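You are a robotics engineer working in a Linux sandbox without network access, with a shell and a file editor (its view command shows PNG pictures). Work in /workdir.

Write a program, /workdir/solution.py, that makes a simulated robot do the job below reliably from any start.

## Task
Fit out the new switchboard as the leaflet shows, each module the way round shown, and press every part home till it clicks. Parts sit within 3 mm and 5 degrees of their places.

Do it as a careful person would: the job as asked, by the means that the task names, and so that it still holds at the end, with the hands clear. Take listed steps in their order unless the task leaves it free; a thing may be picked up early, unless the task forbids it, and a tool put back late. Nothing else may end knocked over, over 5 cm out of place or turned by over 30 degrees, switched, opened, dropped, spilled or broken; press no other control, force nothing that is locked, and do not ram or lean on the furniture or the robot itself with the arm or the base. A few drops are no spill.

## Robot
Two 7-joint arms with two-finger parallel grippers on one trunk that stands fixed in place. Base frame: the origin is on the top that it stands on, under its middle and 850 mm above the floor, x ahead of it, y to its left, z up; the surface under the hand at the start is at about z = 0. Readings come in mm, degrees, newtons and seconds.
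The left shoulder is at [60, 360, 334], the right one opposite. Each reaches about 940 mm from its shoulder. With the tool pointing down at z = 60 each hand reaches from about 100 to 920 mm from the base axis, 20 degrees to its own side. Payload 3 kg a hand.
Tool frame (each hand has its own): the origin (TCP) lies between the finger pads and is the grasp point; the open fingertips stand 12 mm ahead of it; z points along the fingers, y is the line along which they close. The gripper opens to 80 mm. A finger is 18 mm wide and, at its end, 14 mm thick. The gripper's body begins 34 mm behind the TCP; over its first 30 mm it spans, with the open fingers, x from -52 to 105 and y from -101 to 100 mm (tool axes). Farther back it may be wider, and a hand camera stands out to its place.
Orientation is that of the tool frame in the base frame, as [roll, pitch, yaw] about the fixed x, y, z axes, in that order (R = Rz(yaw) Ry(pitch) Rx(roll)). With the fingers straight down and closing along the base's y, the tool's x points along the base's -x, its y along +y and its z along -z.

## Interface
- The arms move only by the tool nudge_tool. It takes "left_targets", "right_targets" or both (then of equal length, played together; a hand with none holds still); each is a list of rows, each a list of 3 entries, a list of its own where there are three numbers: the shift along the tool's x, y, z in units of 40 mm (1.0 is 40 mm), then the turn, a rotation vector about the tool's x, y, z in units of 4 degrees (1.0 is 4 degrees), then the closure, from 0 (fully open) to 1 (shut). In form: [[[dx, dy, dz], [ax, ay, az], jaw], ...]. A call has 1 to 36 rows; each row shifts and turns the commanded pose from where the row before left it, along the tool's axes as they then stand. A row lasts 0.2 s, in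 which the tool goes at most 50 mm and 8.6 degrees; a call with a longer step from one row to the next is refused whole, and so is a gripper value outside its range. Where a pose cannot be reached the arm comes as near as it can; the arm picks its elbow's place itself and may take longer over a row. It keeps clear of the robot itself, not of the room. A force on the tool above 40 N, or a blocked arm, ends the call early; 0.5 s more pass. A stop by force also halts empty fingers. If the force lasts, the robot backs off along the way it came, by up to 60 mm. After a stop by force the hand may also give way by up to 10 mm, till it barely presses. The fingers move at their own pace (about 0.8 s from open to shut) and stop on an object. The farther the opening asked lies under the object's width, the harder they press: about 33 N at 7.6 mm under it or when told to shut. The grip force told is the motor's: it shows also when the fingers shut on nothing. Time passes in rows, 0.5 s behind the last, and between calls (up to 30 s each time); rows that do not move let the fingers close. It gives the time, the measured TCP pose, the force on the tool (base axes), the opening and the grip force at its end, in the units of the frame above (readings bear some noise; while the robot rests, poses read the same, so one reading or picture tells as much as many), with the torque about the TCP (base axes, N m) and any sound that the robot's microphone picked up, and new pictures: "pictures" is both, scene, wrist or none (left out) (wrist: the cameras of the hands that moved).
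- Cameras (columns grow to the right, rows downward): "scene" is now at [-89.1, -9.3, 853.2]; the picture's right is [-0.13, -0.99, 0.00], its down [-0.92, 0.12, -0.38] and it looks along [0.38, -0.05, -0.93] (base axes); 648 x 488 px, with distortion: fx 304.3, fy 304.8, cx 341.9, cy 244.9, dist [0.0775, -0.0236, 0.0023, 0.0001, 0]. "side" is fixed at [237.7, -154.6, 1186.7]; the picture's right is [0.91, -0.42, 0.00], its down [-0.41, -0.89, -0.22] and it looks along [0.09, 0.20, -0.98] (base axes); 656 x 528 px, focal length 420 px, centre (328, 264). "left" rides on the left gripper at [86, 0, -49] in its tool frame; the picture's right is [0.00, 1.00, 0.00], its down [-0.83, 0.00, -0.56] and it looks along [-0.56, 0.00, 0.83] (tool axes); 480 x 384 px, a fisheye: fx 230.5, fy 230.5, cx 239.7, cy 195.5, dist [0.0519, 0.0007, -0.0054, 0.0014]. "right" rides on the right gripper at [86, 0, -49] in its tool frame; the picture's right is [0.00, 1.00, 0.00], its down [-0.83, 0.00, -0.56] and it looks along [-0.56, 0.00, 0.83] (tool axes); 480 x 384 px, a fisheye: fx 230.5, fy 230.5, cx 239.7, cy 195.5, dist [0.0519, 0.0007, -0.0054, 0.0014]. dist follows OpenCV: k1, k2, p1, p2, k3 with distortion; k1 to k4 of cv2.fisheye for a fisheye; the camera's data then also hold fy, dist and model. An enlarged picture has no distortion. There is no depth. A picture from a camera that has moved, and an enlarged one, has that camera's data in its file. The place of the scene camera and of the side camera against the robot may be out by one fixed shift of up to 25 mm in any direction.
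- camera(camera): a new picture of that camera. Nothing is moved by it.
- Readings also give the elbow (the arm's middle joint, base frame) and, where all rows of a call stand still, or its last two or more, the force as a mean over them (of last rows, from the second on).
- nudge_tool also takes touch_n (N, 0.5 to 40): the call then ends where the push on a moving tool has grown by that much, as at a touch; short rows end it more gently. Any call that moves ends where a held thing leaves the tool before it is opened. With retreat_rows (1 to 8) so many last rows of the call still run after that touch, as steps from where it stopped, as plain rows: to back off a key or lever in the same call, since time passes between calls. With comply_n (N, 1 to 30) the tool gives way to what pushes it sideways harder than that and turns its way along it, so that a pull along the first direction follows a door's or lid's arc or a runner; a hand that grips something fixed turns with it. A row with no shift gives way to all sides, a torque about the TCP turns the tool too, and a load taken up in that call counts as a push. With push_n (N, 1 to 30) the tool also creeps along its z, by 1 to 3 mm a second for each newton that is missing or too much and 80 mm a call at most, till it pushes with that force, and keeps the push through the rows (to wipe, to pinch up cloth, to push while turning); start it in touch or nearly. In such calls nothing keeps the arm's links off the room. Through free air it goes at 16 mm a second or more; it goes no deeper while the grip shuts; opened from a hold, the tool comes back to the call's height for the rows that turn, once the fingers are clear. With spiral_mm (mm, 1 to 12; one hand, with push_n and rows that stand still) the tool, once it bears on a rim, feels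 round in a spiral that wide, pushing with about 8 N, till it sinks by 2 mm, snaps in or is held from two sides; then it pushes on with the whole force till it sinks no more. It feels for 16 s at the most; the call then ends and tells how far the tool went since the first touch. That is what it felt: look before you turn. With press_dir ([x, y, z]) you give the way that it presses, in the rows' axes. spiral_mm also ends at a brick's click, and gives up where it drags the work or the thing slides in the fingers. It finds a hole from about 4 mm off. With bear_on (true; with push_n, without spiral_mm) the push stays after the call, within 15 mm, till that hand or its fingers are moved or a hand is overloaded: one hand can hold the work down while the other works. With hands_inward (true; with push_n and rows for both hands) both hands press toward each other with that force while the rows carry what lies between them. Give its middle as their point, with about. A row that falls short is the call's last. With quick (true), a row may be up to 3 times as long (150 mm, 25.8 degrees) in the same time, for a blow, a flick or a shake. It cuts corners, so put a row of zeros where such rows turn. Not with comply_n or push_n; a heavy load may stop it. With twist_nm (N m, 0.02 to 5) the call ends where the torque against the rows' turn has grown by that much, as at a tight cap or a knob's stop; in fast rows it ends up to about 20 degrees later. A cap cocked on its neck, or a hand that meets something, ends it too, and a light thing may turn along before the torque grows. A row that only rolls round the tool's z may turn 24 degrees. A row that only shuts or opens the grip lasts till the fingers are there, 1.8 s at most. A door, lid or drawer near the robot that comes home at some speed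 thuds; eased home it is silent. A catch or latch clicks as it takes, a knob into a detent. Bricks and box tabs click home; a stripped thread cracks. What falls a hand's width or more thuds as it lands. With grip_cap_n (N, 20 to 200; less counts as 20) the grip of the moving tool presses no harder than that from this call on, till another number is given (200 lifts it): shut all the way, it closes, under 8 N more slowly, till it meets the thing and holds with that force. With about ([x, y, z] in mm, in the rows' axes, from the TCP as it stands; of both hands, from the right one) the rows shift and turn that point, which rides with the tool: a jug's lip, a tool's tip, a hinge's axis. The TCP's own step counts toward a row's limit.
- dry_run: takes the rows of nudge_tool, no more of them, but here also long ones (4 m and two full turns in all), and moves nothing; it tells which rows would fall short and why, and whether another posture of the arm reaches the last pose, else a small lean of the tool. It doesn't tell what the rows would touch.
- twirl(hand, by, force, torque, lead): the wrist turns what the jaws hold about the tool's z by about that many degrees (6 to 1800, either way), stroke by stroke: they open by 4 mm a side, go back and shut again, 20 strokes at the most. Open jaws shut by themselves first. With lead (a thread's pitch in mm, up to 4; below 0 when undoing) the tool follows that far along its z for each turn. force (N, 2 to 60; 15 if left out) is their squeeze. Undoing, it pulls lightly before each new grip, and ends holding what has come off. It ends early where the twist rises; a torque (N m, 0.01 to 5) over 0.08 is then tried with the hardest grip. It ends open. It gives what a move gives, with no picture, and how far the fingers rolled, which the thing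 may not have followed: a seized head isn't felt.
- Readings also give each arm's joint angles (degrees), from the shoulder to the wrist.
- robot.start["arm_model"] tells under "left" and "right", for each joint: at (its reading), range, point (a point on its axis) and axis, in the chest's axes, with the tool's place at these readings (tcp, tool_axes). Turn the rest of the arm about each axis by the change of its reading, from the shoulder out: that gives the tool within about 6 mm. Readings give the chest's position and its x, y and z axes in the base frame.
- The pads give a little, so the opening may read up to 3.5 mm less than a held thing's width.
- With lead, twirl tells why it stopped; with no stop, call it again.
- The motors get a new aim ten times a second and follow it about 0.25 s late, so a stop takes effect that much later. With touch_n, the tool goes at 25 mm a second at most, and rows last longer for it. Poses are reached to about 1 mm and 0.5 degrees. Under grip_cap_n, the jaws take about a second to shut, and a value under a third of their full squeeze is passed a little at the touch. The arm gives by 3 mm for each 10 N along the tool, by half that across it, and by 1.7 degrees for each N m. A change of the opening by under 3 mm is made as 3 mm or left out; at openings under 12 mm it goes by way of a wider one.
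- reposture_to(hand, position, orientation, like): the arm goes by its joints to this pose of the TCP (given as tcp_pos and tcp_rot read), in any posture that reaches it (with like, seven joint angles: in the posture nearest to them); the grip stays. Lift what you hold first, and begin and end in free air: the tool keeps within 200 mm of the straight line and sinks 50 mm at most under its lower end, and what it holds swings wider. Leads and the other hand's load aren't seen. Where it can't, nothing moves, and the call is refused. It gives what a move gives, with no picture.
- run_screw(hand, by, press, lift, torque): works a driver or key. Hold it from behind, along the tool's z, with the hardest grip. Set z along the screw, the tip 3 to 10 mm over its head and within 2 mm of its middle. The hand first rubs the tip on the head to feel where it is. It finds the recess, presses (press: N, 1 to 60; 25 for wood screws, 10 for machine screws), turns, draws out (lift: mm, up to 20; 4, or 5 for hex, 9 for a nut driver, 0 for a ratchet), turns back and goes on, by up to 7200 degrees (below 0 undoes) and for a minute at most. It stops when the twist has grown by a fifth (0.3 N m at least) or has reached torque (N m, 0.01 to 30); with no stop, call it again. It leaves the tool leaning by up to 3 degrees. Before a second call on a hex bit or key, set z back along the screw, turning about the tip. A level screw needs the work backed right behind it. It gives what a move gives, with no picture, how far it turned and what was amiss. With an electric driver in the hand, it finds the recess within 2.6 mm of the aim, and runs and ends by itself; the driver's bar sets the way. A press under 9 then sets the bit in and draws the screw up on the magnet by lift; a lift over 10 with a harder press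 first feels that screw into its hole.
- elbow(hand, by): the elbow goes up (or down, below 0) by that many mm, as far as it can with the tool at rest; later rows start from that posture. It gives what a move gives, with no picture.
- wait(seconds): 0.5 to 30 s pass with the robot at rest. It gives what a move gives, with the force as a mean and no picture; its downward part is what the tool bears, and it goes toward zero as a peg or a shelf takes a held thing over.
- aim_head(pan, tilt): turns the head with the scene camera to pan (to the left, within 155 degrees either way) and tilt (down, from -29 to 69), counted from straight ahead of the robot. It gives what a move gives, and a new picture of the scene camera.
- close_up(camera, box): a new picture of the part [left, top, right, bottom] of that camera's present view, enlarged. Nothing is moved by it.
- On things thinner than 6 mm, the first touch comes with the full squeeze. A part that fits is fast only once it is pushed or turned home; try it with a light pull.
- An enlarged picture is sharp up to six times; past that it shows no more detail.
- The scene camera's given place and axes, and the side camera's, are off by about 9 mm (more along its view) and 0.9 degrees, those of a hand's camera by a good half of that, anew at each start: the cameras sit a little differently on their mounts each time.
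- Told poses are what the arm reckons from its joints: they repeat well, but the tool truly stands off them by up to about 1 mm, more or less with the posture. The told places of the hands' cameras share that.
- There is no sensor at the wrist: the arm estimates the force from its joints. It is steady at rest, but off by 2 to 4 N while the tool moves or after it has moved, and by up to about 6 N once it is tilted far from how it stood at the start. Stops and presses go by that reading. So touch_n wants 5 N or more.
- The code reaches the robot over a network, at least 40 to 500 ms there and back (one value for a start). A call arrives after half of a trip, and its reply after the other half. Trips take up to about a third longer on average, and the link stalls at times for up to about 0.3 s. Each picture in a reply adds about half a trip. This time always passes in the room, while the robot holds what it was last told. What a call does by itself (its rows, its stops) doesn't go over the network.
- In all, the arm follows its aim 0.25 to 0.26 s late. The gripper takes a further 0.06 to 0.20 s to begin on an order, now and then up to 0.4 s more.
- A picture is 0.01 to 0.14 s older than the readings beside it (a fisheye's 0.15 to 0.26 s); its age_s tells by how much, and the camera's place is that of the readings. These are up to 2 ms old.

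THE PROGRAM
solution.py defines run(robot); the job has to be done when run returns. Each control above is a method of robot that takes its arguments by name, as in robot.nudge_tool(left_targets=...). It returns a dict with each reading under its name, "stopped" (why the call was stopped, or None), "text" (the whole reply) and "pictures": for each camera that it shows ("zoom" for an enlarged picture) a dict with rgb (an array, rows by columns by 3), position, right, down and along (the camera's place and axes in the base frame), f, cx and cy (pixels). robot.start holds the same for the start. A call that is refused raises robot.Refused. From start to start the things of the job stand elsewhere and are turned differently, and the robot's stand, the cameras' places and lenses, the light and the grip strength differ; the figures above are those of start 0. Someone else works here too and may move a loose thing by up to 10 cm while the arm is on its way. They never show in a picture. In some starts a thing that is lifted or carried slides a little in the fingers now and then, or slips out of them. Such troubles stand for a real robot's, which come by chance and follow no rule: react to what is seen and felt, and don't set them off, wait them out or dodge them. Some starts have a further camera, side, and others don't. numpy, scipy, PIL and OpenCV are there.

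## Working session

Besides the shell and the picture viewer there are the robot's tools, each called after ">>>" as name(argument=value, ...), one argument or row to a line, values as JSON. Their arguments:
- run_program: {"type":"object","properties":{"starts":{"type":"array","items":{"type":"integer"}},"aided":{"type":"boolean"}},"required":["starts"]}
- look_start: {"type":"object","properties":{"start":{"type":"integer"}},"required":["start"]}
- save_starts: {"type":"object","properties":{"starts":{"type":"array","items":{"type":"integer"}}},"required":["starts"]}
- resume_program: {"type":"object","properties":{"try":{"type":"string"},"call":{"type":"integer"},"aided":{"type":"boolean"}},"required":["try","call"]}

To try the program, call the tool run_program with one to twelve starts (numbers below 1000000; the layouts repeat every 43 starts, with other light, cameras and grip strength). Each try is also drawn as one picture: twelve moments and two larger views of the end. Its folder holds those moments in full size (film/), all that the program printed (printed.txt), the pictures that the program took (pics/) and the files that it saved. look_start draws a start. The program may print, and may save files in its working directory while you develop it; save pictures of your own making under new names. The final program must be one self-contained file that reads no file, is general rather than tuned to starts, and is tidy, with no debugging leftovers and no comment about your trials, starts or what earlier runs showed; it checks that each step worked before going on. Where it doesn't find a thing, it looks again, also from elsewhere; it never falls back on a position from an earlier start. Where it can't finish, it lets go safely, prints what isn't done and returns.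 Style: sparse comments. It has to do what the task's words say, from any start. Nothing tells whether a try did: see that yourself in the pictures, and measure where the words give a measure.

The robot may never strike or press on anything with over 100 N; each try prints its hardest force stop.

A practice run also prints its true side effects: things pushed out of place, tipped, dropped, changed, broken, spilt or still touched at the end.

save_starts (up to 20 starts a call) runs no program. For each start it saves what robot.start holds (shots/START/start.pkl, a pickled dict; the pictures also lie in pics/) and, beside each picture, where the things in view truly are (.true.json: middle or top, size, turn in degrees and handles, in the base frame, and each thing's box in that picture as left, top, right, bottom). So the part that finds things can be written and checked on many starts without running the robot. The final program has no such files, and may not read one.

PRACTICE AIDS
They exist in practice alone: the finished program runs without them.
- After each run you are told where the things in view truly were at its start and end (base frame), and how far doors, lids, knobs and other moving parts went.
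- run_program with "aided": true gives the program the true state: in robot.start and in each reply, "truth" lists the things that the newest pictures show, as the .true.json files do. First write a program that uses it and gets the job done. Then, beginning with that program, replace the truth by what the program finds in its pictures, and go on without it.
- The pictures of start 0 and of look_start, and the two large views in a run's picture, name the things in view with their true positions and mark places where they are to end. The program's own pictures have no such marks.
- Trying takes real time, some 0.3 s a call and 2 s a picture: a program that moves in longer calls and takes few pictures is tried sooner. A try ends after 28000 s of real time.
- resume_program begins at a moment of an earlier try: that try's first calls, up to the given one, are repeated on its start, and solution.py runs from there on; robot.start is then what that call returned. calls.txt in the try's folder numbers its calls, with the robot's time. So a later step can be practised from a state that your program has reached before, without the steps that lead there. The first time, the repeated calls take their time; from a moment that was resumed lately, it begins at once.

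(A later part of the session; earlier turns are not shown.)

```bash
cd /workdir && cat src/d_motion.py dbg.py
```

```text
# ---------------------------------------------------------------- arms

LIMITS = np.array([[-164, 164], [-99, 99], [-164, 164], [6, 174], [-164, 164], [-33, 179], [-209, 119]])
UPPER_ARM, FOREARM, WRIST = np.array([82.5, 0, 316]), np.array([-82.5, 0, 384]), np.array([-88, 0, 207])
HAND_RIM = np.array([[x, y, -40] for x, y in ((130, 0), (-52, 0), (0, 101), (0, -101),
                                              (20, 98), (20, -98), (-20, 98), (-20, -98))])
BASE_RADIUS = 101
FINGER_REACH = 12
FINGERTIPS = np.array([(9, 0, FINGER_REACH), (-9, 0, FINGER_REACH)])
CARRY_HEIGHT = 110


class Trouble(Exception):
    """A step did not work."""


@dataclass
class Load:
    """What a hand holds: where it stood, the tool's planned pose in its frame, and how it has slid from that."""
    kind: str
    origin: np.ndarray
    hold: np.ndarray
    slide: np.ndarray
    width: float
    reversed: bool = False

    @property
    def place(self):
        return self.slide @ np.linalg.inv(self.hold)


def free_lean(z, height):
    """How far the tool may lean at z on a way that crosses at that height."""
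    return np.interp(z, [72, height], [0, 32])


class Kinematics:
    def __init__(self, start, side):
        self.sign = 1 if side == 'right' else -1
        self.shoulder = np.add(start['chest position'], start['arm_model'][side]['point'][0])
        self.refused = []

    def chain(self, joints):
        """Elbow, wrist and tool positions and tool rotations for rows of joint angles."""
        q = np.atleast_2d(joints) * [self.sign, 1, self.sign, 1, self.sign, 1, self.sign]
        upper = turn('ZYZ', q[:, :3])
        fore = upper @ turn('y', q[:, 3:4])
        hand = fore @ turn('ZY', q[:, 4:6])
        elbow = self.shoulder + upper @ UPPER_ARM
        wrist = elbow + fore @ FOREARM
        return elbow, wrist, wrist + hand @ WRIST, hand @ turn('z', q[:, 6:])

    def postures(self, tool):
        """All postures that reach a pose, over a grid of angles of the last joint."""
        q7 = np.arange(LIMITS[6, 0] + 1, LIMITS[6, 1], 2.0)
        wrist = tool[:3, :3] @ turn('z', -self.sign * q7[:, None])
        span = np.einsum('nji,nj->ni', wrist, tool[:3, 3] - wrist @ WRIST - self.shoulder)
        upper, fore = norm(UPPER_ARM), norm(FOREARM)
        with np.errstate(invalid='ignore'):
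            q4 = (np.arccos((norm(span) ** 2 - upper ** 2 - fore ** 2) / (2 * upper * fore))
                  + np.arcsin(UPPER_ARM[0] / upper) - np.arcsin(FOREARM[0] / fore))
            across = UPPER_ARM[0] * np.cos(q4) - UPPER_ARM[2] * np.sin(q4) + FOREARM[0]
            along = UPPER_ARM[0] * np.sin(q4) + UPPER_ARM[2] * np.cos(q4) + FOREARM[2]
            swivel = np.arcsin(-self.sign * span[:, 1] / across)
        found = [np.zeros((0, 7))]
        real = np.isfinite(swivel)
        if real.any():
            q7, wrist, span, q4, across, along, swivel = (
                values[real] for values in (q7, wrist, span, q4, across, along, swivel))
            for q5 in (swivel, np.copysign(np.pi, swivel) - swivel):
                q6 = np.arctan2(across * np.cos(q5), along) - np.arctan2(span[:, 0], span[:, 2])
                lower = np.c_[np.degrees(q4), np.degrees(q5), wrap(np.degrees(q6) - 90) + 90]
                arm = wrist @ turn('YZY', lower * [1, self.sign, 1]).transpose(0, 2, 1)
                angles = np.degrees([self.sign * np.arctan2(arm[:, 1, 2], arm[:, 0, 2]),
                                     np.arccos(np.clip(arm[:, 2, 2], -1, 1)),
                                     self.sign * np.arctan2(arm[:, 2, 1], -arm[:, 2, 0])]).T
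                found += [np.c_[angles, lower, q7], np.c_[wrap(angles * [1, -1, 1] + [180, 0, 180]), lower, q7]]
        found = np.vstack(found)
        found = found[((found > LIMITS[:, 0] + 1) & (found < LIMITS[:, 1] - 1)).all(1) & (np.abs(found[:, 1]) < 82)]
        return found[self.wrist_gap(found) > 2] if len(found) else found

    @staticmethod
    def features(joints):
        """Coordinates in which distance means motion, also with the upper arm upright."""
        q1, q2, q3 = joints[:, :3].T
        return np.c_[q1 + q3, 2 * q2 * np.cos(np.radians(q1)), 2 * q2 * np.sin(np.radians(q1)),
                     0.6 * q1, 0.6 * q3, joints[:, 3:]]

    @staticmethod
    def wrist_gap(joints):
        """The gap between the wrist's housings and the arm's own shoulder, all taken as balls."""
        upper = turn('ZYZ', joints[:, :3])
        fore = upper @ turn('YZ', joints[:, 3:5])
        centre = upper @ (UPPER_ARM + turn('y', joints[:, 3:4]) @ FOREARM)[..., None]
        wrist = centre + np.concatenate([fore @ np.array([[0, 84, 0], [0, 81, -63], [0, 0, 4]]).T,
                                         fore @ turn('y', joints[:, 5:6]) @ np.array([[-88, 0, -6], [-88, 0, 60]]).T], 2)
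        shoulder = turn('z', joints[:, :1]) @ np.array([[0, -86, 0], [0, 88, 0], [0, 0, 0], [0, 0, -80], [0, 0, -160]]).T
        gaps = np.linalg.norm(shoulder[..., None] - wrist[:, :, None], axis=1) - [123, 103, 122, 111, 113]
        return gaps.min((1, 2))

    def body_gap(self, joints):
        """The gap between the arm and the mast or the other arm's shoulder."""
        elbow, wrist, tip, rotation = self.chain(joints)
        flange, other = tip - WRIST[2] * rotation[:, :, 2], self.shoulder * [1, -1, 1]
        mast = norm(np.linspace(elbow, wrist, 6)[..., :2]).min(0)
        return np.minimum(np.minimum(norm(flange - other), norm(wrist - other)) - 205, mast - 105)

    def strain(self, joints):
        """Grows near joint limits, near the robot itself, with the elbow swung aside and near refused postures."""
        margin = np.minimum(joints - LIMITS[:, 0], LIMITS[:, 1] - joints)
        strain = 400 * (np.exp(-margin / [8, 8, 8, 5, 5, 5, 8])).sum(1)
        strain += 2000 * np.exp(-np.maximum(self.wrist_gap(joints), -30) / 5)
        strain += 1000 * np.exp(-np.maximum(self.body_gap(joints), -30) / 8)
        # Folded with the wrist turned this way, the arm drifts toward its own shoulder.
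        strain += 600 * (joints[:, 4] < -90) * np.clip((joints[:, 3] - 150) / 10, 0, 1)
        strain += 0.1 * (joints[:, 1] * np.sin(np.radians(joints[:, 2]))) ** 2 + 0.01 * joints[:, 2] ** 2
        for refused in self.refused:
            strain += 30000 * np.exp(-(norm(self.features(joints) - self.features(refused[None])) / 12) ** 2)
        return strain

    def room(self, tool):
        """How far the hand stays off the two arms' bases."""
        rim = apply(tool, HAND_RIM)[:, :2]
        return min(norm(rim - self.shoulder[:2] * [1, side]).min() for side in (1, -1)) - BASE_RADIUS

    def ease(self, tool):
        """The least strain with which a pose is reached."""
        postures = self.postures(tool)
        return self.strain(postures).min() if len(postures) and self.room(tool) >= 0 else np.inf

    def outward(self, place):
        way = (place - self.shoulder) * [1, 1, 0]
        return way / norm(way)

    def is_cramped(self, tool):
        """Close to the arm's base with the camera outward, where a lean frees the wrist."""
        return norm((tool[:3, 3] - self.shoulder)[:2]) < 205 and tool[:3, 0] @ self.outward(tool[:3, 3]) > 0.5

    def leaning(self, tool, angle):
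        about = Rotation.from_rotvec(angle * np.cross(self.outward(tool[:3, 3]), [0, 0, 1]), degrees=True)
        return pose(tool[:3, 3], about.as_matrix() @ tool[:3, :3])

    def follow(self, joints, tools, height):
        """The smoothest row of postures along a row of tool poses, and its cost.

        High up the tool may lean outward, which lets the wrist turn over.
        """
        layers, sources, cost = [np.array([joints])], [], np.zeros(1)
        allowed = min(0, self.room(tools[0]), self.room(tools[-1])) - 2
        for tool in tools:
            last = tool is tools[-1]
            leans = {lean: self.leaning(tool, lean) for lean in range(0, 1 if last else int(free_lean(tool[2, 3], height)) + 1, 8)}
            options = {lean: self.postures(leant) for lean, leant in leans.items() if self.room(leant) >= allowed}
            if not sum(map(len, options.values())):
                return np.inf, None
            layer = np.vstack(list(options.values()))
            steps = cdist(self.features(layers[-1]), self.features(layer), 'sqeuclidean') + cost[:, None]
            sources.append(steps.argmin(0))
            cost = steps.min(0) + self.strain(layer) * (20 if last else 0.5)
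            cost += np.concatenate([np.full(len(postures), 3 * lean) for lean, postures in options.items()])
            layers.append(layer)
        index, postures = cost.argmin(), []
        for layer, source in zip(layers[::-1], sources[::-1]):
            postures.insert(0, layer[index])
            index = source[index]
        return cost.min(), postures

    def strays(self, first, last, line, height, tilt):
        """How badly a plain joint move leaves a line of points or the upright, or grazes the arm; 1 is fair."""
        between = np.linspace(first, last, 9)[1:-1]
        places, rotations = self.chain(between)[2:]
        off = norm(places[:, None] - line).min(1) / np.interp(places[:, 2], [80, 110], [3, 9])
        lean = np.degrees(np.arccos(np.clip(-rotations[:, 2, 2], -1, 1))) - tilt - free_lean(places[:, 2], height)
        return max(off.max(), lean.max() / 4, 1 - self.wrist_gap(between).min() / 2)

    def thinned(self, joints, postures, *route):
        """The fewest of these postures that still keep the tool on the line."""
        chosen = [joints]
        while postures:
            near = [i for i, posture in enumerate(postures) if np.abs(posture - chosen[-1]).max() < 60]
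            index = next((i for i in near[::-1] if self.strays(chosen[-1], postures[i], *route) < 1), 0)
            if self.strays(chosen[-1], postures[index], *route) > 2.5:
                return None
            chosen.append(postures[index])
            postures = postures[index + 1:]
        return chosen[1:]

    def climb(self, place, height):
        """Corners of the way up from a place; near its base the arm can only rise slantwise."""
        steep = max(min(height, 74 + 0.55 * (norm((place - self.shoulder)[:2]) - 162)), place[2])
        out = self.outward(place) * max(height - steep, 0) / 0.55
        return [np.r_[place[:2], steep], np.r_[(place + out)[:2], max(height, steep)]]

    def leg(self, joints, tool, goal, height):
        """Postures that take the tool up, across and down to the goal, or None."""
        corners = np.array([tool[:3, 3], *self.climb(tool[:3, 3], height),
                            *self.climb(goal[:3, 3], height)[::-1], goal[:3, 3]])
        lengths = norm(np.diff(corners, axis=0))
        marks = np.r_[0, np.cumsum(lengths + 1e-3)]
        line = np.array([np.interp(np.linspace(0, marks[-1], 400), marks, axis) for axis in corners.T]).T
        crossing = np.array([0, 0, 1, 0, 0])
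        swing, leans, plans = wrap(yaw_of(goal) - yaw_of(tool)), np.array([lean_of(tool), lean_of(goal)]), []
        for by in (swing, swing - np.copysign(360, swing)):
            counts = np.ceil(np.maximum(lengths / 15 - 0.01, crossing * max(abs(by) / 10, 10))).astype(int)
            stations = [(start + (end - start) * t, done + share * (t - 1))
                        for start, end, count, share, done in zip(corners, corners[1:], counts, crossing, crossing.cumsum())
                        for t in np.linspace(0, 1, count + 1)[1:]]
            tools = [pointing_down(place, yaw_of(tool) + by * t, leans @ (1 - t, t)) for place, t in stations]
            cost, postures = self.follow(joints, tools, height)
            postures = postures and self.thinned(joints, postures, line, height, np.abs(leans).max())
            if postures:
                plans.append((cost + 20 * abs(by), postures))
        return min(plans, key=lambda plan: plan[0])[1] if plans else None

    def ways(self, joints, tool, goal, height):
        """The direct way, then ways over open ground, where the wrist can unwind."""
        yield self.leg(joints, tool, goal, height)
        for yaw in sorted(range(0, 360, 60), key=lambda yaw: abs(wrap(yaw - yaw_of(tool)))):
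            halt = pointing_down([305, -40 * self.sign, height + 15], yaw)
            first = self.leg(joints, tool, halt, height)
            second = first and self.leg(first[-1], halt, goal, height)
            yield second and first + second

    def plan(self, joints, tool, goal, height):
        """The first way that ends in an easy posture, else the one that ends easiest."""
        found, easy = [], self.ease(goal) + 100
        for postures in filter(None, self.ways(joints, tool, goal, height)):
            found.append((self.strain(postures[-1][None])[0], postures))
            if found[-1][0] < easy:
                break
        return min(found, key=lambda way: way[0])[1] if found else None


class Arm:
    def __init__(self, robot, side):
        self.robot, self.side, self.reply = robot, side, robot.start
        self.kinematics = Kinematics(robot.start, side)
        self.aim, self.opening = self.tool, 80
        self.lens = lens = robot.start['pictures'][side]
        axes = Rotation.from_matrix(np.c_[lens['right'], lens['down'], lens['along']]).as_matrix()
        self.lens_place = np.linalg.inv(self.tool) @ pose(lens['position'], axes)
        self.mount, self.calibrated = np.zeros(6), False
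        self.held, self.clicked = None, False

    def reading(self, name):
        return np.array(self.reply[f'{self.side}_{name}'], float)

    @property
    def tool(self):
        return pose(self.reading('tcp_pos'), turn('xyz', self.reading('tcp_rot')))

    def listen(self, reply):
        self.clicked |= any('heard' in line and ('snap' in line or 'click' in line) for line in reply['text'].split('\n'))
        return reply

    def take_in(self, reply, goal):
        """Keeps the readings of a move; gives why it was stopped, if it was."""
        self.reply = self.listen(reply)
        stopped = reply['stopped'] or ('out of reach' if 'out of reach' in reply['text'] else None)
        self.aim = self.tool if stopped else goal
        note_reply(self, stopped)
        if stopped and 'blocked' in stopped:
            self.kinematics.refused.append(self.reading('joint angles'))
        if self.held and self.reading('width') < self.held.width - 3:
            self.held = None
            raise Trouble('the part slipped out of the fingers')
        return stopped

    def nudge(self, goal=None, opening=None, pace=15, **options):
        """A straight move, pace mm a row; gives why it was stopped, if it was."""
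        goal = self.aim if goal is None else goal
        self.opening = self.opening if opening is None else opening
        twist = twist_between(self.aim, goal)
        count = int(min(36, max(1, np.ceil(norm(twist[:3]) / pace), np.ceil(norm(twist[3:]) / 5))))
        rows = [[Rotation.from_rotvec(-twist[3:] * i / count, degrees=True).apply(twist[:3] / count / 40).tolist(),
                 (twist[3:] / count / 4).tolist(), 1 - self.opening / 80] for i in range(count)]
        return self.take_in(self.robot.nudge_tool(**{f'{self.side}_targets': rows}, **options), goal)

    def adopt(self, joints):
        """Goes by the joints to a posture; tells whether the arm got there."""
        (place,), (rotation,) = self.kinematics.chain(joints)[2:]
        try:
            reply = self.robot.reposture_to(hand=self.side, position=place.tolist(), like=joints.tolist(),
                                            orientation=Rotation.from_matrix(rotation).as_euler('xyz', degrees=True).tolist())
            stopped = self.take_in(reply, pose(place, rotation))
        except self.robot.Refused:
            log('REFUSED', np.round(joints), np.round(place))
            stopped = 'blocked'
        if stopped and 'blocked' not in stopped:
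            raise Trouble(stopped)
        if stopped:
            self.kinematics.refused.append(joints)
        return not stopped

    def travel(self, goal, height=CARRY_HEIGHT):
        """Moves up, across and down through free air, minding the arm's posture."""
        kinematics, escapes = self.kinematics, 0
        for attempt in range(15):
            postures = kinematics.plan(self.reading('joint angles'), self.tool, goal, height)
            if postures and all(self.adopt(joints) for joints in postures):
                return
            cramped = norm((self.tool[:3, 3] - kinematics.shoulder)[:2]) < 235
            if cramped and escapes < 4 and (not postures or attempt % 3 == 2):
                log('ESCAPE')
                away = 18 * kinematics.outward(self.tool[:3, 3]) + (0, 0, 12)
                self.nudge(shifted(kinematics.leaning(self.tool, 3), away), pace=6)
                kinematics.refused.clear()
                escapes += 1
            elif not postures:
                break
        raise Trouble(f'the {self.side} arm finds no way to {np.round(goal[:3, 3])}')

    def blocks(self):
        half = float(self.reading('width')) / 2
        return np.array([*(block(20, 15.5, -10, 13, y=side * (half + 7.4)) for side in (1, -1)),
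                         *(block(24, 33, -40, -8, y=side * (half + 16)) for side in (1, -1)),
                         block(87, 202, -100, -33, x=-8.5)])

    def look(self, points):
        """An enlarged picture of the hand's camera round these points."""
        lens = self.lens
        local = apply(np.linalg.inv(self.tool @ twisted(self.lens_place, self.mount)), points)
        slant = np.arctan2(norm(local[:, :2]), local[:, 2])
        radius = lens['f'] * slant * (1 + lens['dist'][0] * slant ** 2)
        pixels = local[:, :2] * (radius / (norm(local[:, :2]) + 1e-9))[:, None] + [lens['cx'], lens['cy']]
        size = np.array(lens['rgb'].shape[1::-1])
        pixels = np.clip(pixels, 0, size)
        half = np.clip(np.ptp(pixels, axis=0).max() / 2, 45, 170)
        middle = np.clip((pixels.min(0) + pixels.max(0)) / 2, half, size - half)
        box = [int(value) for value in (*(middle - half), *(middle + half))]
        picture = self.listen(self.robot.close_up(camera=self.side, box=box))['pictures']['zoom']
        return View(picture, self.tool @ self.lens_place, self.mount, [(self.tool, self.blocks())])


import pickle, traceback, builtins, time as _time
np.set_printoptions(precision=2,suppress=True,linewidth=200,legacy='1.25')
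_View=View.__init__
_n=[0];_calls=[0]
_log=open('log.txt','w');_jl=open('joints.txt','w');_al=open('adopt.txt','w')
def log(*a): builtins.print(*a,file=_log,flush=True)
def print(*a): log('PRINT',*a);builtins.print(*a)
def _init(self,picture,told,mount,blockers):
    _View(self,picture,told,mount,blockers);_n[0]+=1;self.n=_n[0]
    p=dict(picture);p.update(told=told,mount=mount.copy(),blockers=blockers);self.picture=p;self.canvas=np.asarray(p['rgb'])[:,:,::-1].copy()
    pickle.dump(p,open('v%03d.pkl'%self.n,'wb'));_log.write('[v%03d] '%self.n)
    cv2.imwrite('v%03d.jpg'%self.n,self.canvas)
View.__init__=_init
def show(v,items):
    im=v.canvas
    for shape,T in items:
        c=Contour(v,shape,T,1,[(T2,s2.solids) for s2,T2 in items if s2 is not shape])
        if not c.count: continue
        w=c.nearest(c.moves(T),.45)[1]**2
        for e,wi in zip(v.project(apply(T,shape.edges[c.shown])),w):
            m=e.mean(0);e=m+(e-m)*.5
            cv2.line(im,tuple((e[0]*16).astype(int)),tuple((e[1]*16).astype(int)),(0,255,0) if wi>.4 else (255,0,255),1,cv2.LINE_AA,4)
    cv2.imwrite('v%03d.jpg'%v.n,im)
def note_reply(arm,stopped):
    q=arm.reading('joint angles')
    if q[3]>150 and arm.tool[2,3]<90: builtins.print(_calls[0],arm.tool[:3,3].round(),round(lean_of(arm.tool)),q.round(),'gap',arm.kinematics.wrist_gap(q[None]).round(),stopped and stopped[:60],file=_jl,flush=True)
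    h=[l for l in arm.reply['text'].split('\n') if 'heard' in l]
    if h or (stopped and 'the force' not in stopped[:45]): log('   !',_calls[0],arm.tool[:3,3].round(),'w',arm.reading('width'),h,stopped)
def _plain(x):
    if isinstance(x,(Sighting,Load)): return (type(x).__name__,dict(x.__dict__))
    return x
def _back(x):
    return globals()[x[0]](**x[1]) if isinstance(x,tuple) and x and x[0] in('Sighting','Load') else x
def checkpoint(job,name):
    log('=====' if name in SHAPES else '  --',name,'t',(job.arm or job.arms['left']).reply['time'],'call',_calls[0])
    d={k:v for k,v in job.__dict__.items() if k not in('robot','arms','arm','board')}
    d['seen']=[_plain(s) for s in job.seen];d['released']=_plain(job.released)
    arms={s:{k:_plain(v) for k,v in a.__dict__.items() if k not in('robot','kinematics')} for s,a in job.arms.items()}
    pickle.dump((d,arms,job.arm and job.arm.side),open('state%d.pk'%_calls[0],'wb'))
def restore(robot,f):
    d,arms,side=pickle.load(open('/workdir/runs/'+f+'.pk','rb'))
    job=Job.__new__(Job);job.__dict__.update(d);job.seen=[_back(s) for s in job.seen];job.robot=robot;job.arms={};job.released=_back(d.get('released'));job.__dict__.setdefault('misses',0);job.__dict__.setdefault('case_lost',False)
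    for s,v in arms.items():
        a=job.arms[s]=Arm.__new__(Arm);a.__dict__.update({k:_back(x) for k,x in v.items()});a.robot=robot;a.kinematics=Kinematics(robot.start,s);a.reply=robot.start
    job.arm=job.arms.get(side);job.board=assembly(job.fitted);_calls[0]=int(f.split('state')[1])
    return job
class _Counting:
    def __init__(s,r): s._r=r;s._q={};s.start=r.start;s.Refused=r.Refused
    def __getattr__(s,n):
        def f(**k):
            _calls[0]+=1
            try: r=getattr(s._r,n)(**k)
            except s.Refused as e:
                if n=='reposture_to': _al.write(repr((_calls[0],k['hand'],list(s._q.get(k['hand'],[])),k['like'],None,str(e)))+'\n');_al.flush()
                raise
            if n=='reposture_to': _al.write(repr((_calls[0],k['hand'],list(s._q.get(k['hand'],[])),k['like'],list(r[k['hand']+'_joint angles']),r['stopped']))+'\n');_al.flush()
            for h in ('left','right'):
                if h+'_joint angles' in r: s._q[h]=r[h+'_joint angles']
            if r.get('stopped') and 'force' in r['stopped'] and 'as much as was asked' not in r['stopped']: log('   ! FORCE',_calls[0],r['stopped'][:200])
            return r
        return f
_run=run
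def run(robot):
    try: _run(_Counting(robot))
    except Exception as e:
        log(traceback.format_exc());builtins.print('EXC',repr(e))
    log('END calls',_calls[0])
```

```bash
cd /workdir && cat src/e_job.py
```

```text
# ---------------------------------------------------------------- the job

# The leaflet's steps; places are in the case's frame, whose y points to the yellow arrow.
SUNK = 12.5
STEPS = [(kind, flat(*place)) for kind, place in (
    ('black rocker', (-56.25, 32, SUNK)), ('black rocker', (-33.75, 32, SUNK)),
    ('blue bell push', (-11.25, 32, SUNK)), ('blank module', (11.25, 32, SUNK)),
    ('fan regulator', (45, 32, SUNK)),
    ('white outlet', (-45, -32, SUNK)), ('black rocker', (-11.25, -32, SUNK)),
    ('red lamp rocker', (11.25, -32, SUNK)), ('grey outlet', (45, -32, SUNK)),
    ('cover plate', (0, 0, 36)),
    ('knob', (45, 32, 45.5)),
    ('green cap', (-45, -32, 36.5)), ('orange cap', (45, -32, 36.5)))]


@dataclass
class Handling:
    """How a kind of part is taken, put in and pressed, in its own frame."""
    widths: dict        # between the fingers, for each yaw of the tool
    height: float       # of the TCP in the grip
    entry: float        # how far over its seat it begins to go in
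    floor: float        # the level that the fingertips must not pass while they hold it; 0 if there is none
    spot: np.ndarray    # where the fingertips press
    spread: float = 0   # their opening for that
    slides: tuple = (0,)


ACROSS = {90: 21.7, 270: 21.7, 0: 44, 180: 44}
ROCKER = Handling(ACROSS, 37, 23.5, 50.5, flat(4, -7, 35.7))
WIDE = Handling(dict.fromkeys(QUARTERS, 44), 37, 23.5, 50.5, flat(0, 0, FACE), spread=14)
CAP = Handling({90: 13.8, 270: 13.8}, 27, 9, 0, flat(0, 0, 26.2))
HANDLING = {
    'black rocker': ROCKER, 'blue bell push': ROCKER, 'red lamp rocker': ROCKER,
    'blank module': Handling(ACROSS, 37, 23.5, 50.5, flat(4, 0, FACE)),
    'fan regulator': WIDE, 'white outlet': WIDE, 'grey outlet': WIDE, 'green cap': CAP, 'orange cap': CAP,
    'knob': Handling(dict.fromkeys(QUARTERS, 25), 21, 9.5, 0, flat(0, 0, 16)),
    # The cover's middle bar ends lower than the modules, so one edge of the tilted fingers presses it.
    'cover plate': Handling({0: 18, 180: 18}, 15, 9.5, 46, pose((0, -2, 8), turn('x', 15)) @ flat(0, 14, 0), slides=(45, -45)),
}
PARKING = {'left': pointing_down((380, 500, 380), 180), 'right': pointing_down((280, -620, 400), 135)}
WINDOWS = {'case': [(265, -50, 130), (265, -230, 130), (265, 130, 130)],
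           'cover plate': [(300, -385, 130), (300, -540, 130), (300, -230, 130)],
           'small': [(305, y, 100) for y in (150, 300, 450, 0, 580, -150)]}
BACK_OF_COUNTER = 430
GOOD = 0.5


def square(x, y, half, z):
    return np.array([(x + a * half, y + b * half, z) for a in (-1, 1) for b in (-1, 1)])


def corners(kind, place):
    blocks = SHAPES[kind].blocks
    return apply(place, np.stack(np.meshgrid(*np.c_[blocks[:, 0].min(0), blocks[:, 1].max(0)]), -1).reshape(-1, 3))


def upright(tool):
    return pointing_down(tool[:3, 3], yaw_of(tool))


def unrolled(tool):
    return pointing_down(tool[:3, 3], yaw_of(tool), lean_of(tool))


def at_height(tool, z):
    return shifted(tool, (0, 0, z - tool[2, 3]))


def grip_width(kind, hold):
    return HANDLING[kind].widths[round(yaw_of(hold)) % 360]


class Job:
    def __init__(self, robot):
        self.robot = robot
        self.arms = {side: Arm(robot, side) for side in ('left', 'right')}
        self.arm = None
        self.seen, self.fitted, self.barred = [], [], []
        self.case, self.board = None, assembly([])
        self.case_lost, self.case_rough = True, True
        self.tray_yaw = None
        self.released, self.misses = None, 0

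    def use(self, side):
        """Only one arm at a time is out over the work."""
        if self.arm is not self.arms[side]:
            other = self.arms['right' if side == 'left' else 'left']
            other.travel(PARKING[other.side])
            self.arm, self.case_rough = self.arms[side], True
        if not self.arm.calibrated:
            self.calibrate()

    # ---- finding things

    def on_case(self, place):
        return (np.abs(apply(np.linalg.inv(self.case), place[:3, 3])[:2]) < (111, 76)).all()

    def note(self, view, kinds, window, least=FAIR):
        """Brings what is known of a window of the counter up to date."""
        found = [sighting for sighting in recognise(view, {kind: SHAPES[kind] for kind in kinds}, window)
                 if sighting.support > least and not self.on_case(sighting.place)]
        self.seen = found + [old for old in self.seen if not (
            old.kind in kinds and np.abs(old.place[:2, 3] - window[:2]).max() < window[2] - 8
            or any(apart(old.place, new.place) < 20 for new in found))]
        return found

    def overlook(self, window, yaw=0):
        x, y, half = window
        self.arm.travel(pointing_down((max(x + 40, 345), y, 220), yaw))
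        return self.arm.look(square(x, y, half + (25 if half < 120 else 60), 30))

    def find_case(self):
        windows = WINDOWS['case'] if self.case is None else [(*self.case[:2, 3], 130), *WINDOWS['case']]
        for yaw in (0, 40, -40):
            for window in windows:
                view = self.overlook(window, yaw)
                fits = [fit_freely(view, self.board, place @ flat(0, 0, 0, angle), 6)
                        for place in likely_places(view, self.board, np.eye(4), window, 2) for angle in (0, 180)]
                fits = [(support - 0.06 * colour_misfit(view, self.board, place), place) for place, support in fits]
                log('find case', [(p[:3, 3], round(yaw_of(p)), round(s, 2)) for s, p in fits])
                support, place = max(fits, key=lambda fitted: fitted[0], default=(0, None))
                if support > FAIR:
                    along = view.camera[:3, 2]
                    self.case = flat(*place[:3, 3] - along * place[2, 3] / along[2], yaw_of(place))
                    self.case_lost, self.case_rough = False, True
                    return
        raise Trouble('the case is nowhere to be seen')

    def calibrate(self):
        """Finds how the hand's camera sits on its mount, from views of the case from three sides."""
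        arm, board = self.arm, self.board
        for attempt in range(4):
            if self.case_lost or attempt:
                self.find_case()
            views = []
            for yaw, back, z in ((90, 10, 150), (0, 30, 125), (-90, 20, 110)):
                yaw += yaw_of(self.case) + 25 * attempt
                arm.travel(pointing_down(apply(flat(*self.case[:2, 3], z, yaw), (-back, 0, 0)), yaw))
                view = arm.look(corners('case', self.case))
                place, support = fit_freely(view, board, self.case, 20)
                views.append((view.told, np.linalg.inv(view.camera) @ place, support))

            def misfit(values):
                case = flat(*values[6:8], 0, values[8])
                return np.concatenate([*(twist_between(case, twisted(told, values[:6]) @ seen) * [1, 1, 1, 2, 2, 2]
                                         for told, seen, _ in views), values[:6] * [0.1, 0.1, 0.1, 1, 1, 1]])

            result = least_squares(misfit, np.r_[arm.mount, self.case[:2, 3], yaw_of(self.case)])
            log('calib', result.x, [round(v[2], 2) for v in views], np.abs(result.fun[:-6]).max())
            if np.abs(result.fun[:-6]).max() < 1.5 and min(support for _, _, support in views) > FAIR:
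                arm.mount, arm.calibrated = result.x[:6], True
                self.case = flat(*result.x[6:8], 0, result.x[8])
                return
        raise Trouble(f'the {arm.side} camera cannot be calibrated')

    def read_tray(self):
        """The parts lie on the tray all one way round, which the rockers show."""
        for yaw in (0, 40, -40):
            for window in WINDOWS['small'][:3]:
                self.note(self.overlook(window, yaw), SMALL_PARTS, window)
            log([(s.kind, s.place[:2, 3].round().tolist(), round(yaw_of(s.place)), round(s.support, 2)) for s in self.seen])
            yaws = np.array([yaw_of(part.place) for part in self.seen if SHAPES[part.kind].lookalikes != (0,)])
            agreeing = (np.abs(wrap(yaws[:, None] - yaws)) < 6).sum(1)
            if agreeing.max(initial=0) >= 3:
                self.tray_yaw = yaws[agreeing.argmax()]
                return
        raise Trouble('the tray of parts is nowhere to be seen')

    def way_round(self, part):
        """A part that looks the same both ways round is taken to lie as the others do."""
        if SHAPES[part.kind].lookalikes == (0,):
            period = 1 if part.kind == 'knob' else 180
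            return flat(*part.place[:3, 3], self.tray_yaw + wrap(yaw_of(part.place) - self.tray_yaw, period))
        return part.place

    # ---- taking a part

    def finger_room(self, kind, place, hold):
        """The free space beside the fingers when they lie against the part."""
        room, back = 30, np.linalg.inv(place @ hold)
        for other in self.seen:
            if apart(other.place, place) > 20 and other.kind in SMALL_PARTS:
                x, y, z = apply(back @ other.place, SHAPES[other.kind].edges.reshape(-1, 3)).T
                beside = (z < FINGER_REACH + 2) & (np.abs(x) < 11)
                room = min([room, *(np.abs(y[beside]) - grip_width(kind, hold) / 2 - 14)])
        return room

    def choose_hold(self, part, seat):
        """The cost of the easiest grip on a part, and the tool's pose for it in the part's frame."""
        way, place, ease, options = HANDLING[part.kind], self.way_round(part), self.arm.kinematics.ease, []
        for yaw, width in way.widths.items():
            for slide in way.slides:
                hold = pointing_down((slide, 0, way.height), yaw)
                if part.kind in SMALL_PARTS and self.arm.kinematics.is_cramped(place @ hold):
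                    hold = pointing_down((slide, 0, way.height), yaw, -9)
                tool = place @ hold
                x, _, z = apply(tool, HAND_RIM).T
                cost = (ease(tool) + ease(shifted(tool, (0, 0, 28))) + ease(self.case @ seat @ hold)
                        + 350 * (slide < 0) + 900 * (slide * np.cos(np.radians(yaw)) < 0) + 500 * (width > min(way.widths.values()))
                        + 10 * max(0, (x - 0.7 * z).max() - BACK_OF_COUNTER)
                        + 100 * max(0, 4 - self.finger_room(part.kind, place, hold)) ** 2
                        + 0.3 * abs(wrap(yaw_of(tool) - yaw_of(self.arm.aim)))
                        + 5000 * sum(apart(tool, bad) < 10 and abs(wrap(yaw_of(tool) - yaw_of(bad))) < 15 for bad in self.barred))
                options.append((cost, hold))
        return min(options, key=lambda option: option[0])

    def approach(self, kind, seat):
        """Brings the hand over a part of this kind, as a fresh close look shows it; gives the part and the hold."""
        kinds = SMALL_PARTS if kind in SMALL_PARTS else [kind]
        searches = [(window, yaw) for yaw in (0, 40, -40) for window in WINDOWS.get(kind, WINDOWS['small'])]
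        for _ in range(len(searches) + 8):
            options = [(*self.choose_hold(part, seat), part) for part in self.seen if part.kind == kind]
            options = [option for option in options if option[0] < np.inf]
            if not options:
                if not searches:
                    break
                window, yaw = searches.pop(0)
                self.note(self.overlook(window, yaw), kinds, window)
                continue
            _, hold, part = min(options, key=lambda option: option[0])
            hover = at_height(self.way_round(part) @ hold, 70 if kind in SMALL_PARTS else 75)
            self.barred.append(hover)
            self.arm.travel(hover)
            self.barred.pop()
            x, y = part.place[:2, 3]
            view = self.arm.look(square(x, y, 50, 25) if kind in SMALL_PARTS else corners(kind, part.place))
            for part in self.note(view, kinds, (x, y, 42)):
                show(view, [(SHAPES[part.kind], part.place)])
                if part.kind == kind:
                    cost, hold = self.choose_hold(part, seat)
                    tool = self.way_round(part) @ hold
                    log('close', kind, part.place[:3, 3], round(yaw_of(part.place), 1), 'sup %.2f ev %.0f cost %.0f' % (part.support, part.evidence, cost), 'hold', round(yaw_of(hold)))
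                    if part.support < GOOD:
                        self.seen.remove(part)
                    elif cost < np.inf and apart(tool, hover) < 8 and abs(wrap(yaw_of(tool) - yaw_of(hover))) < 15:
                        return part, hold
        raise Trouble(f'no {kind} is to be seen within reach')

    def lower(self, goal, gap):
        """Goes down to the goal, making up for the arm's lag from gap mm above it; ends at a touch.

        Gives how far above the goal the tool stands.
        """
        arm = self.arm
        above = shifted(goal, (0, 0, gap))
        if not arm.nudge(above, pace=5, touch_n=9):
            lag = (arm.tool[:3, 3] - above[:3, 3]) * [1, 1, 0]
            arm.nudge(shifted(goal, -lag), pace=2, touch_n=9)
        log('  lower end', arm.tool[:3, 3] - goal[:3, 3], arm.reading('wrist_force'))
        return arm.tool[2, 3] - goal[2, 3]

    def take(self, kind, place, hold):
        """From above a part: grips it and lifts it."""
        arm, width = self.arm, grip_width(kind, hold)
        tool = place @ hold @ flat(0, (0, 1.3, -1.3)[self.misses % 3], 0)
        hover = at_height(tool, arm.aim[2, 3])
        arm.nudge(hover, opening=width + (7 if self.on_case(place) else np.clip(self.finger_room(kind, place, hold), 4, 12)))
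        arm.nudge()
        self.misses += 1
        self.barred.append(tool)
        if self.lower(tool, SHAPES[kind].top + FINGER_REACH + 3 - hold[2, 3]) > 2.5:
            arm.nudge(hover)
            raise Trouble(f'the fingers met something beside the {kind}')
        arm.nudge(opening=0)
        log('  gripped', arm.reading('width'), arm.reading('gripper_force'))
        if not -3.5 < arm.reading('width') - width < 1.5:
            arm.nudge(opening=width + 6)
            arm.nudge(hover)
            raise Trouble(f'the {kind} is not between the fingers')
        self.seen = [other for other in self.seen if apart(other.place, place) > 10]
        self.released, self.misses, self.barred = None, 0, []
        slide = np.linalg.inv(arm.tool) @ place @ upright(hold)
        slide[1, 3] = 0
        arm.held = Load(kind, place, upright(hold), slide, float(arm.reading('width')))
        arm.nudge(hover, pace=6)

    # ---- putting it in

    def track_case(self, view, blockers):
        case, borne = fit(view, self.board, self.case, [5, 5, 0, 0, 0, 1.5], [3, 3, 0, 0, 0, 1], blockers)
        log('case', twist_between(self.case, case)[[0, 1, 5]], round(borne.mean(), 2))
        # The slots repeat, so a case that has been moved may still seem to fit a little way off.
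        if borne.mean() < 0.4 or not self.case_rough and apart(case, self.case) > 2.5:
            self.case_lost = True
            raise Trouble('the case is not where it was')
        self.case, self.case_rough = case, False

    def sight_seat(self, seat):
        """From above the seat: how the held part hangs, and where the seat is."""
        arm, load = self.arm, self.arm.held
        shape = joined([(load.kind, np.linalg.inv(load.hold))])
        view = arm.look(np.vstack([corners(load.kind, arm.tool @ load.place), square(*(self.case @ seat)[:2, 3], 50, 36)]))
        held, borne = fit(view, shape, arm.tool @ load.slide, [3, 1, 6, 0, 0, 0], [2, 0.7, 3, 0.4, 0.4, 0.5])
        tipped, better = fit(view, shape, arm.tool @ load.slide, [6, 1, 6, 0, 9, 0], [2, 0.7, 3, 0.4, 3, 0.5])
        if better.mean() > borne.mean() + 0.15:
            held, borne = tipped, better
        log('held', twist_between(arm.tool, held), round(borne.mean(), 2), round(better.mean(), 2))
        if borne.mean() < GOOD:
            self.put_back()
            raise Trouble(f'the {load.kind} has shifted in the fingers')
        load.slide = np.linalg.inv(arm.tool) @ held
        self.track_case(view, [(held, shape.solids)])
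        show(view, [(shape, held), (self.board, self.case)])

    def release(self):
        arm, load = self.arm, self.arm.held
        arm.held = None
        arm.nudge(opening=grip_width(load.kind, load.hold) + 7)
        arm.nudge(shifted(arm.aim, (0, 0, 25)), pace=6)

    def put_back(self):
        arm, load = self.arm, self.arm.held
        tool = load.origin @ np.linalg.inv(load.place)
        arm.travel(unrolled(shifted(tool, (0, 0, 30))), 150 if load.kind == 'cover plate' else CARRY_HEIGHT)
        arm.nudge(shifted(tool, (0, 0, 30)))
        self.lower(shifted(tool, (0, 0, -1)), 12)
        self.release()
        if self.on_case(load.origin):
            self.released = load
        else:
            self.seen.append(Sighting(load.kind, load.origin, GOOD, 0))

    def insert(self, kind, seat):
        """Lets go of the held part once it has gone some way into its seat."""
        arm, load, way = self.arm, self.arm.held, HANDLING[kind]
        lift = self.board.top + 5 - seat[2, 3]

        def goal(above, aside=(0, 0)):
            return self.case @ seat @ flat(*aside, above) @ np.linalg.inv(load.place)

        arm.travel(unrolled(goal(lift)), 150 if kind == 'cover plate' else CARRY_HEIGHT)
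        checkpoint(self, 'over')
        for aside in (0, 0), (0, 0), (1.3, 0), (-1.3, 0), (0, 1.3), (0, -1.3):
            for _ in range(3):
                self.sight_seat(seat)
                off = apart(goal(lift), arm.tool)
                arm.nudge(goal(lift))
                if off < 2:
                    break
            floor = way.floor + 2 * (load.hold[0, 3] < 0)
            depth = max(-1, floor - apply(goal(0), FINGERTIPS)[:, 2].min())
            arm.clicked = False
            reached = depth + self.lower(goal(depth, aside), way.entry + 3 - depth)
            log('  reached', round(reached, 1), 'of', round(depth, 1))
            if way.entry - 3 < reached < way.entry + 3 and not floor:
                arm.nudge(push_n=9, spiral_mm=3)
                reached = arm.tool[2, 3] - goal(0)[2, 3]
                arm.aim = arm.tool
                log('  spiral', round(reached, 1), arm.tool[:3, 3] - goal(0)[:3, 3])
            if reached < max(way.entry - 3, depth + 1.2):
                self.released = load
                self.release()
                return
            arm.nudge(goal(lift, aside), pace=6)
        if way is CAP and not load.reversed:
            load.hold, load.origin, load.reversed = flat(0, 0, 0, 180) @ load.hold, load.origin @ flat(0, 0, 0, 180), True
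        else:
            self.put_back()
        raise Trouble(f'the {kind} does not go in')

    def inspect(self, kind, seat):
        """Looks whether the part that was let go stands in its seat, and the case in its place."""
        arm, shape, way = self.arm, SHAPES[kind], HANDLING[kind]
        hover = self.case @ seat @ flat(0, 0, way.entry + 20) @ self.released.hold
        if norm(arm.tool[:3, 3] - hover[:3, 3]) > 25:
            arm.travel(hover)
        view = arm.look(np.vstack([corners(kind, self.case @ seat), square(*(self.case @ seat)[:2, 3], 45, 40)]))
        place, borne = fit(view, shape, self.case @ seat @ flat(0, 0, way.entry / 2), [3, 3, way.entry / 2 + 2, 0, 0, 0],
                           [1, 1, 5, 1, 1, 0 if kind == 'knob' else 1], [(self.case, self.board.solids)])
        log('inspect', twist_between(self.case @ seat, place), round(borne.mean(), 2))
        show(view, [(shape, place)])
        self.track_case(view, [(place, shape.solids)])
        return borne.mean() > FAIR

    def press(self, kind, seat, most):
        """Presses a part down with growing force till it clicks; gives how far over its seat it stayed."""
        arm, way = self.arm, HANDLING[kind]
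        home = self.case @ seat @ way.spot @ pointing_down((0, 0, FINGER_REACH), yaw_of(self.released.hold))
        hover = shifted(home, (0, 0, way.entry + 6))
        above = at_height(home, max(hover[2, 3], arm.aim[2, 3]))
        if arm.nudge(above, opening=way.spread):
            arm.travel(upright(above))
        arm.nudge(hover)
        rest = arm.reading('wrist_force')[2]
        self.lower(shifted(home, (0, 0, -2)), way.entry)
        trace = []
        for _ in range(24):
            trace.append('%.1f/%.0f' % (arm.tool[2, 3] - home[2, 3], arm.reading('wrist_force')[2] - rest))
            clicked, force = arm.clicked, arm.reading('wrist_force')[2] - rest
            if force > (22 if clicked else most) or arm.tool[2, 3] < home[2, 3] - 3:
                break
            if arm.nudge(shifted(arm.aim, (0, 0, -1.5))) or clicked:
                break
        log('  press', *trace, 'CLICK' if arm.clicked else 'NO CLICK')
        proud = arm.tool[2, 3] - home[2, 3]
        arm.nudge(shifted(hover, (0, 0, 10)), pace=8)
        arm.nudge(upright(arm.aim), opening=80)
        return proud

    def install(self, kind, seat):
        if self.case_lost or self.tray_yaw is None:
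            self.use('left')
            if self.case_lost:
                self.find_case()
            if self.tray_yaw is None:
                self.read_tray()
        self.use('right' if kind == 'cover plate' else 'left')
        if not self.released:
            if not self.arm.held:
                part, hold = self.approach(kind, seat)
                self.take(kind, self.way_round(part), hold)
            self.insert(kind, seat)
        checkpoint(self, 'placed')
        seen = self.inspect(kind, seat)
        proud = self.press(kind, seat, 30 if seen else 8)
        if proud < -2.5:
            self.released = None
            raise Trouble(f'the {kind} is not in its seat')
        if not self.arm.clicked and (proud < HANDLING[kind].entry - 3 or not seen):
            proud = self.press(kind, seat, 34)
        if proud > HANDLING[kind].entry - 3:
            self.take(kind, self.case @ seat @ flat(0, 0, proud), self.released.hold)
        if proud > 2.5 or not self.arm.clicked:
            raise Trouble(f'the {kind} has not clicked home')
        self.released = None
        self.fitted.append((kind, seat))
        self.board = assembly(self.fitted)

    def back_off(self):
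        arm = self.arm
        if arm:
            clear = 95 if self.case is not None and self.on_case(arm.tool) else 70
            arm.nudge(unrolled(at_height(arm.tool, max(clear, arm.tool[2, 3]))), pace=8)
            if not arm.held:
                arm.nudge(opening=80)

    def attempt(self, action, *arguments):
        try:
            action(*arguments)
            return True
        except (Trouble, self.robot.Refused) as trouble:
            print(f'{action.__name__}: {trouble}')
            return False

    def run(self):
        for kind, seat in STEPS[len(self.fitted):]:
            checkpoint(self, kind)
            for _ in range(7):
                if self.attempt(self.install, kind, seat):
                    break
                self.attempt(self.back_off)
            else:
                break
        for arm in self.arms.values():
            if arm.held:
                self.attempt(self.use, arm.side)
                self.attempt(self.put_back)
        if self.arm:
            self.attempt(self.arm.travel, PARKING[self.arm.side])
        undone = [kind for kind, _ in STEPS[len(self.fitted):]]
        print('Not fitted: ' + ', '.join(undone) if undone else 'Every part has clicked home.')


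def run(robot):
    Job(robot).run()
```

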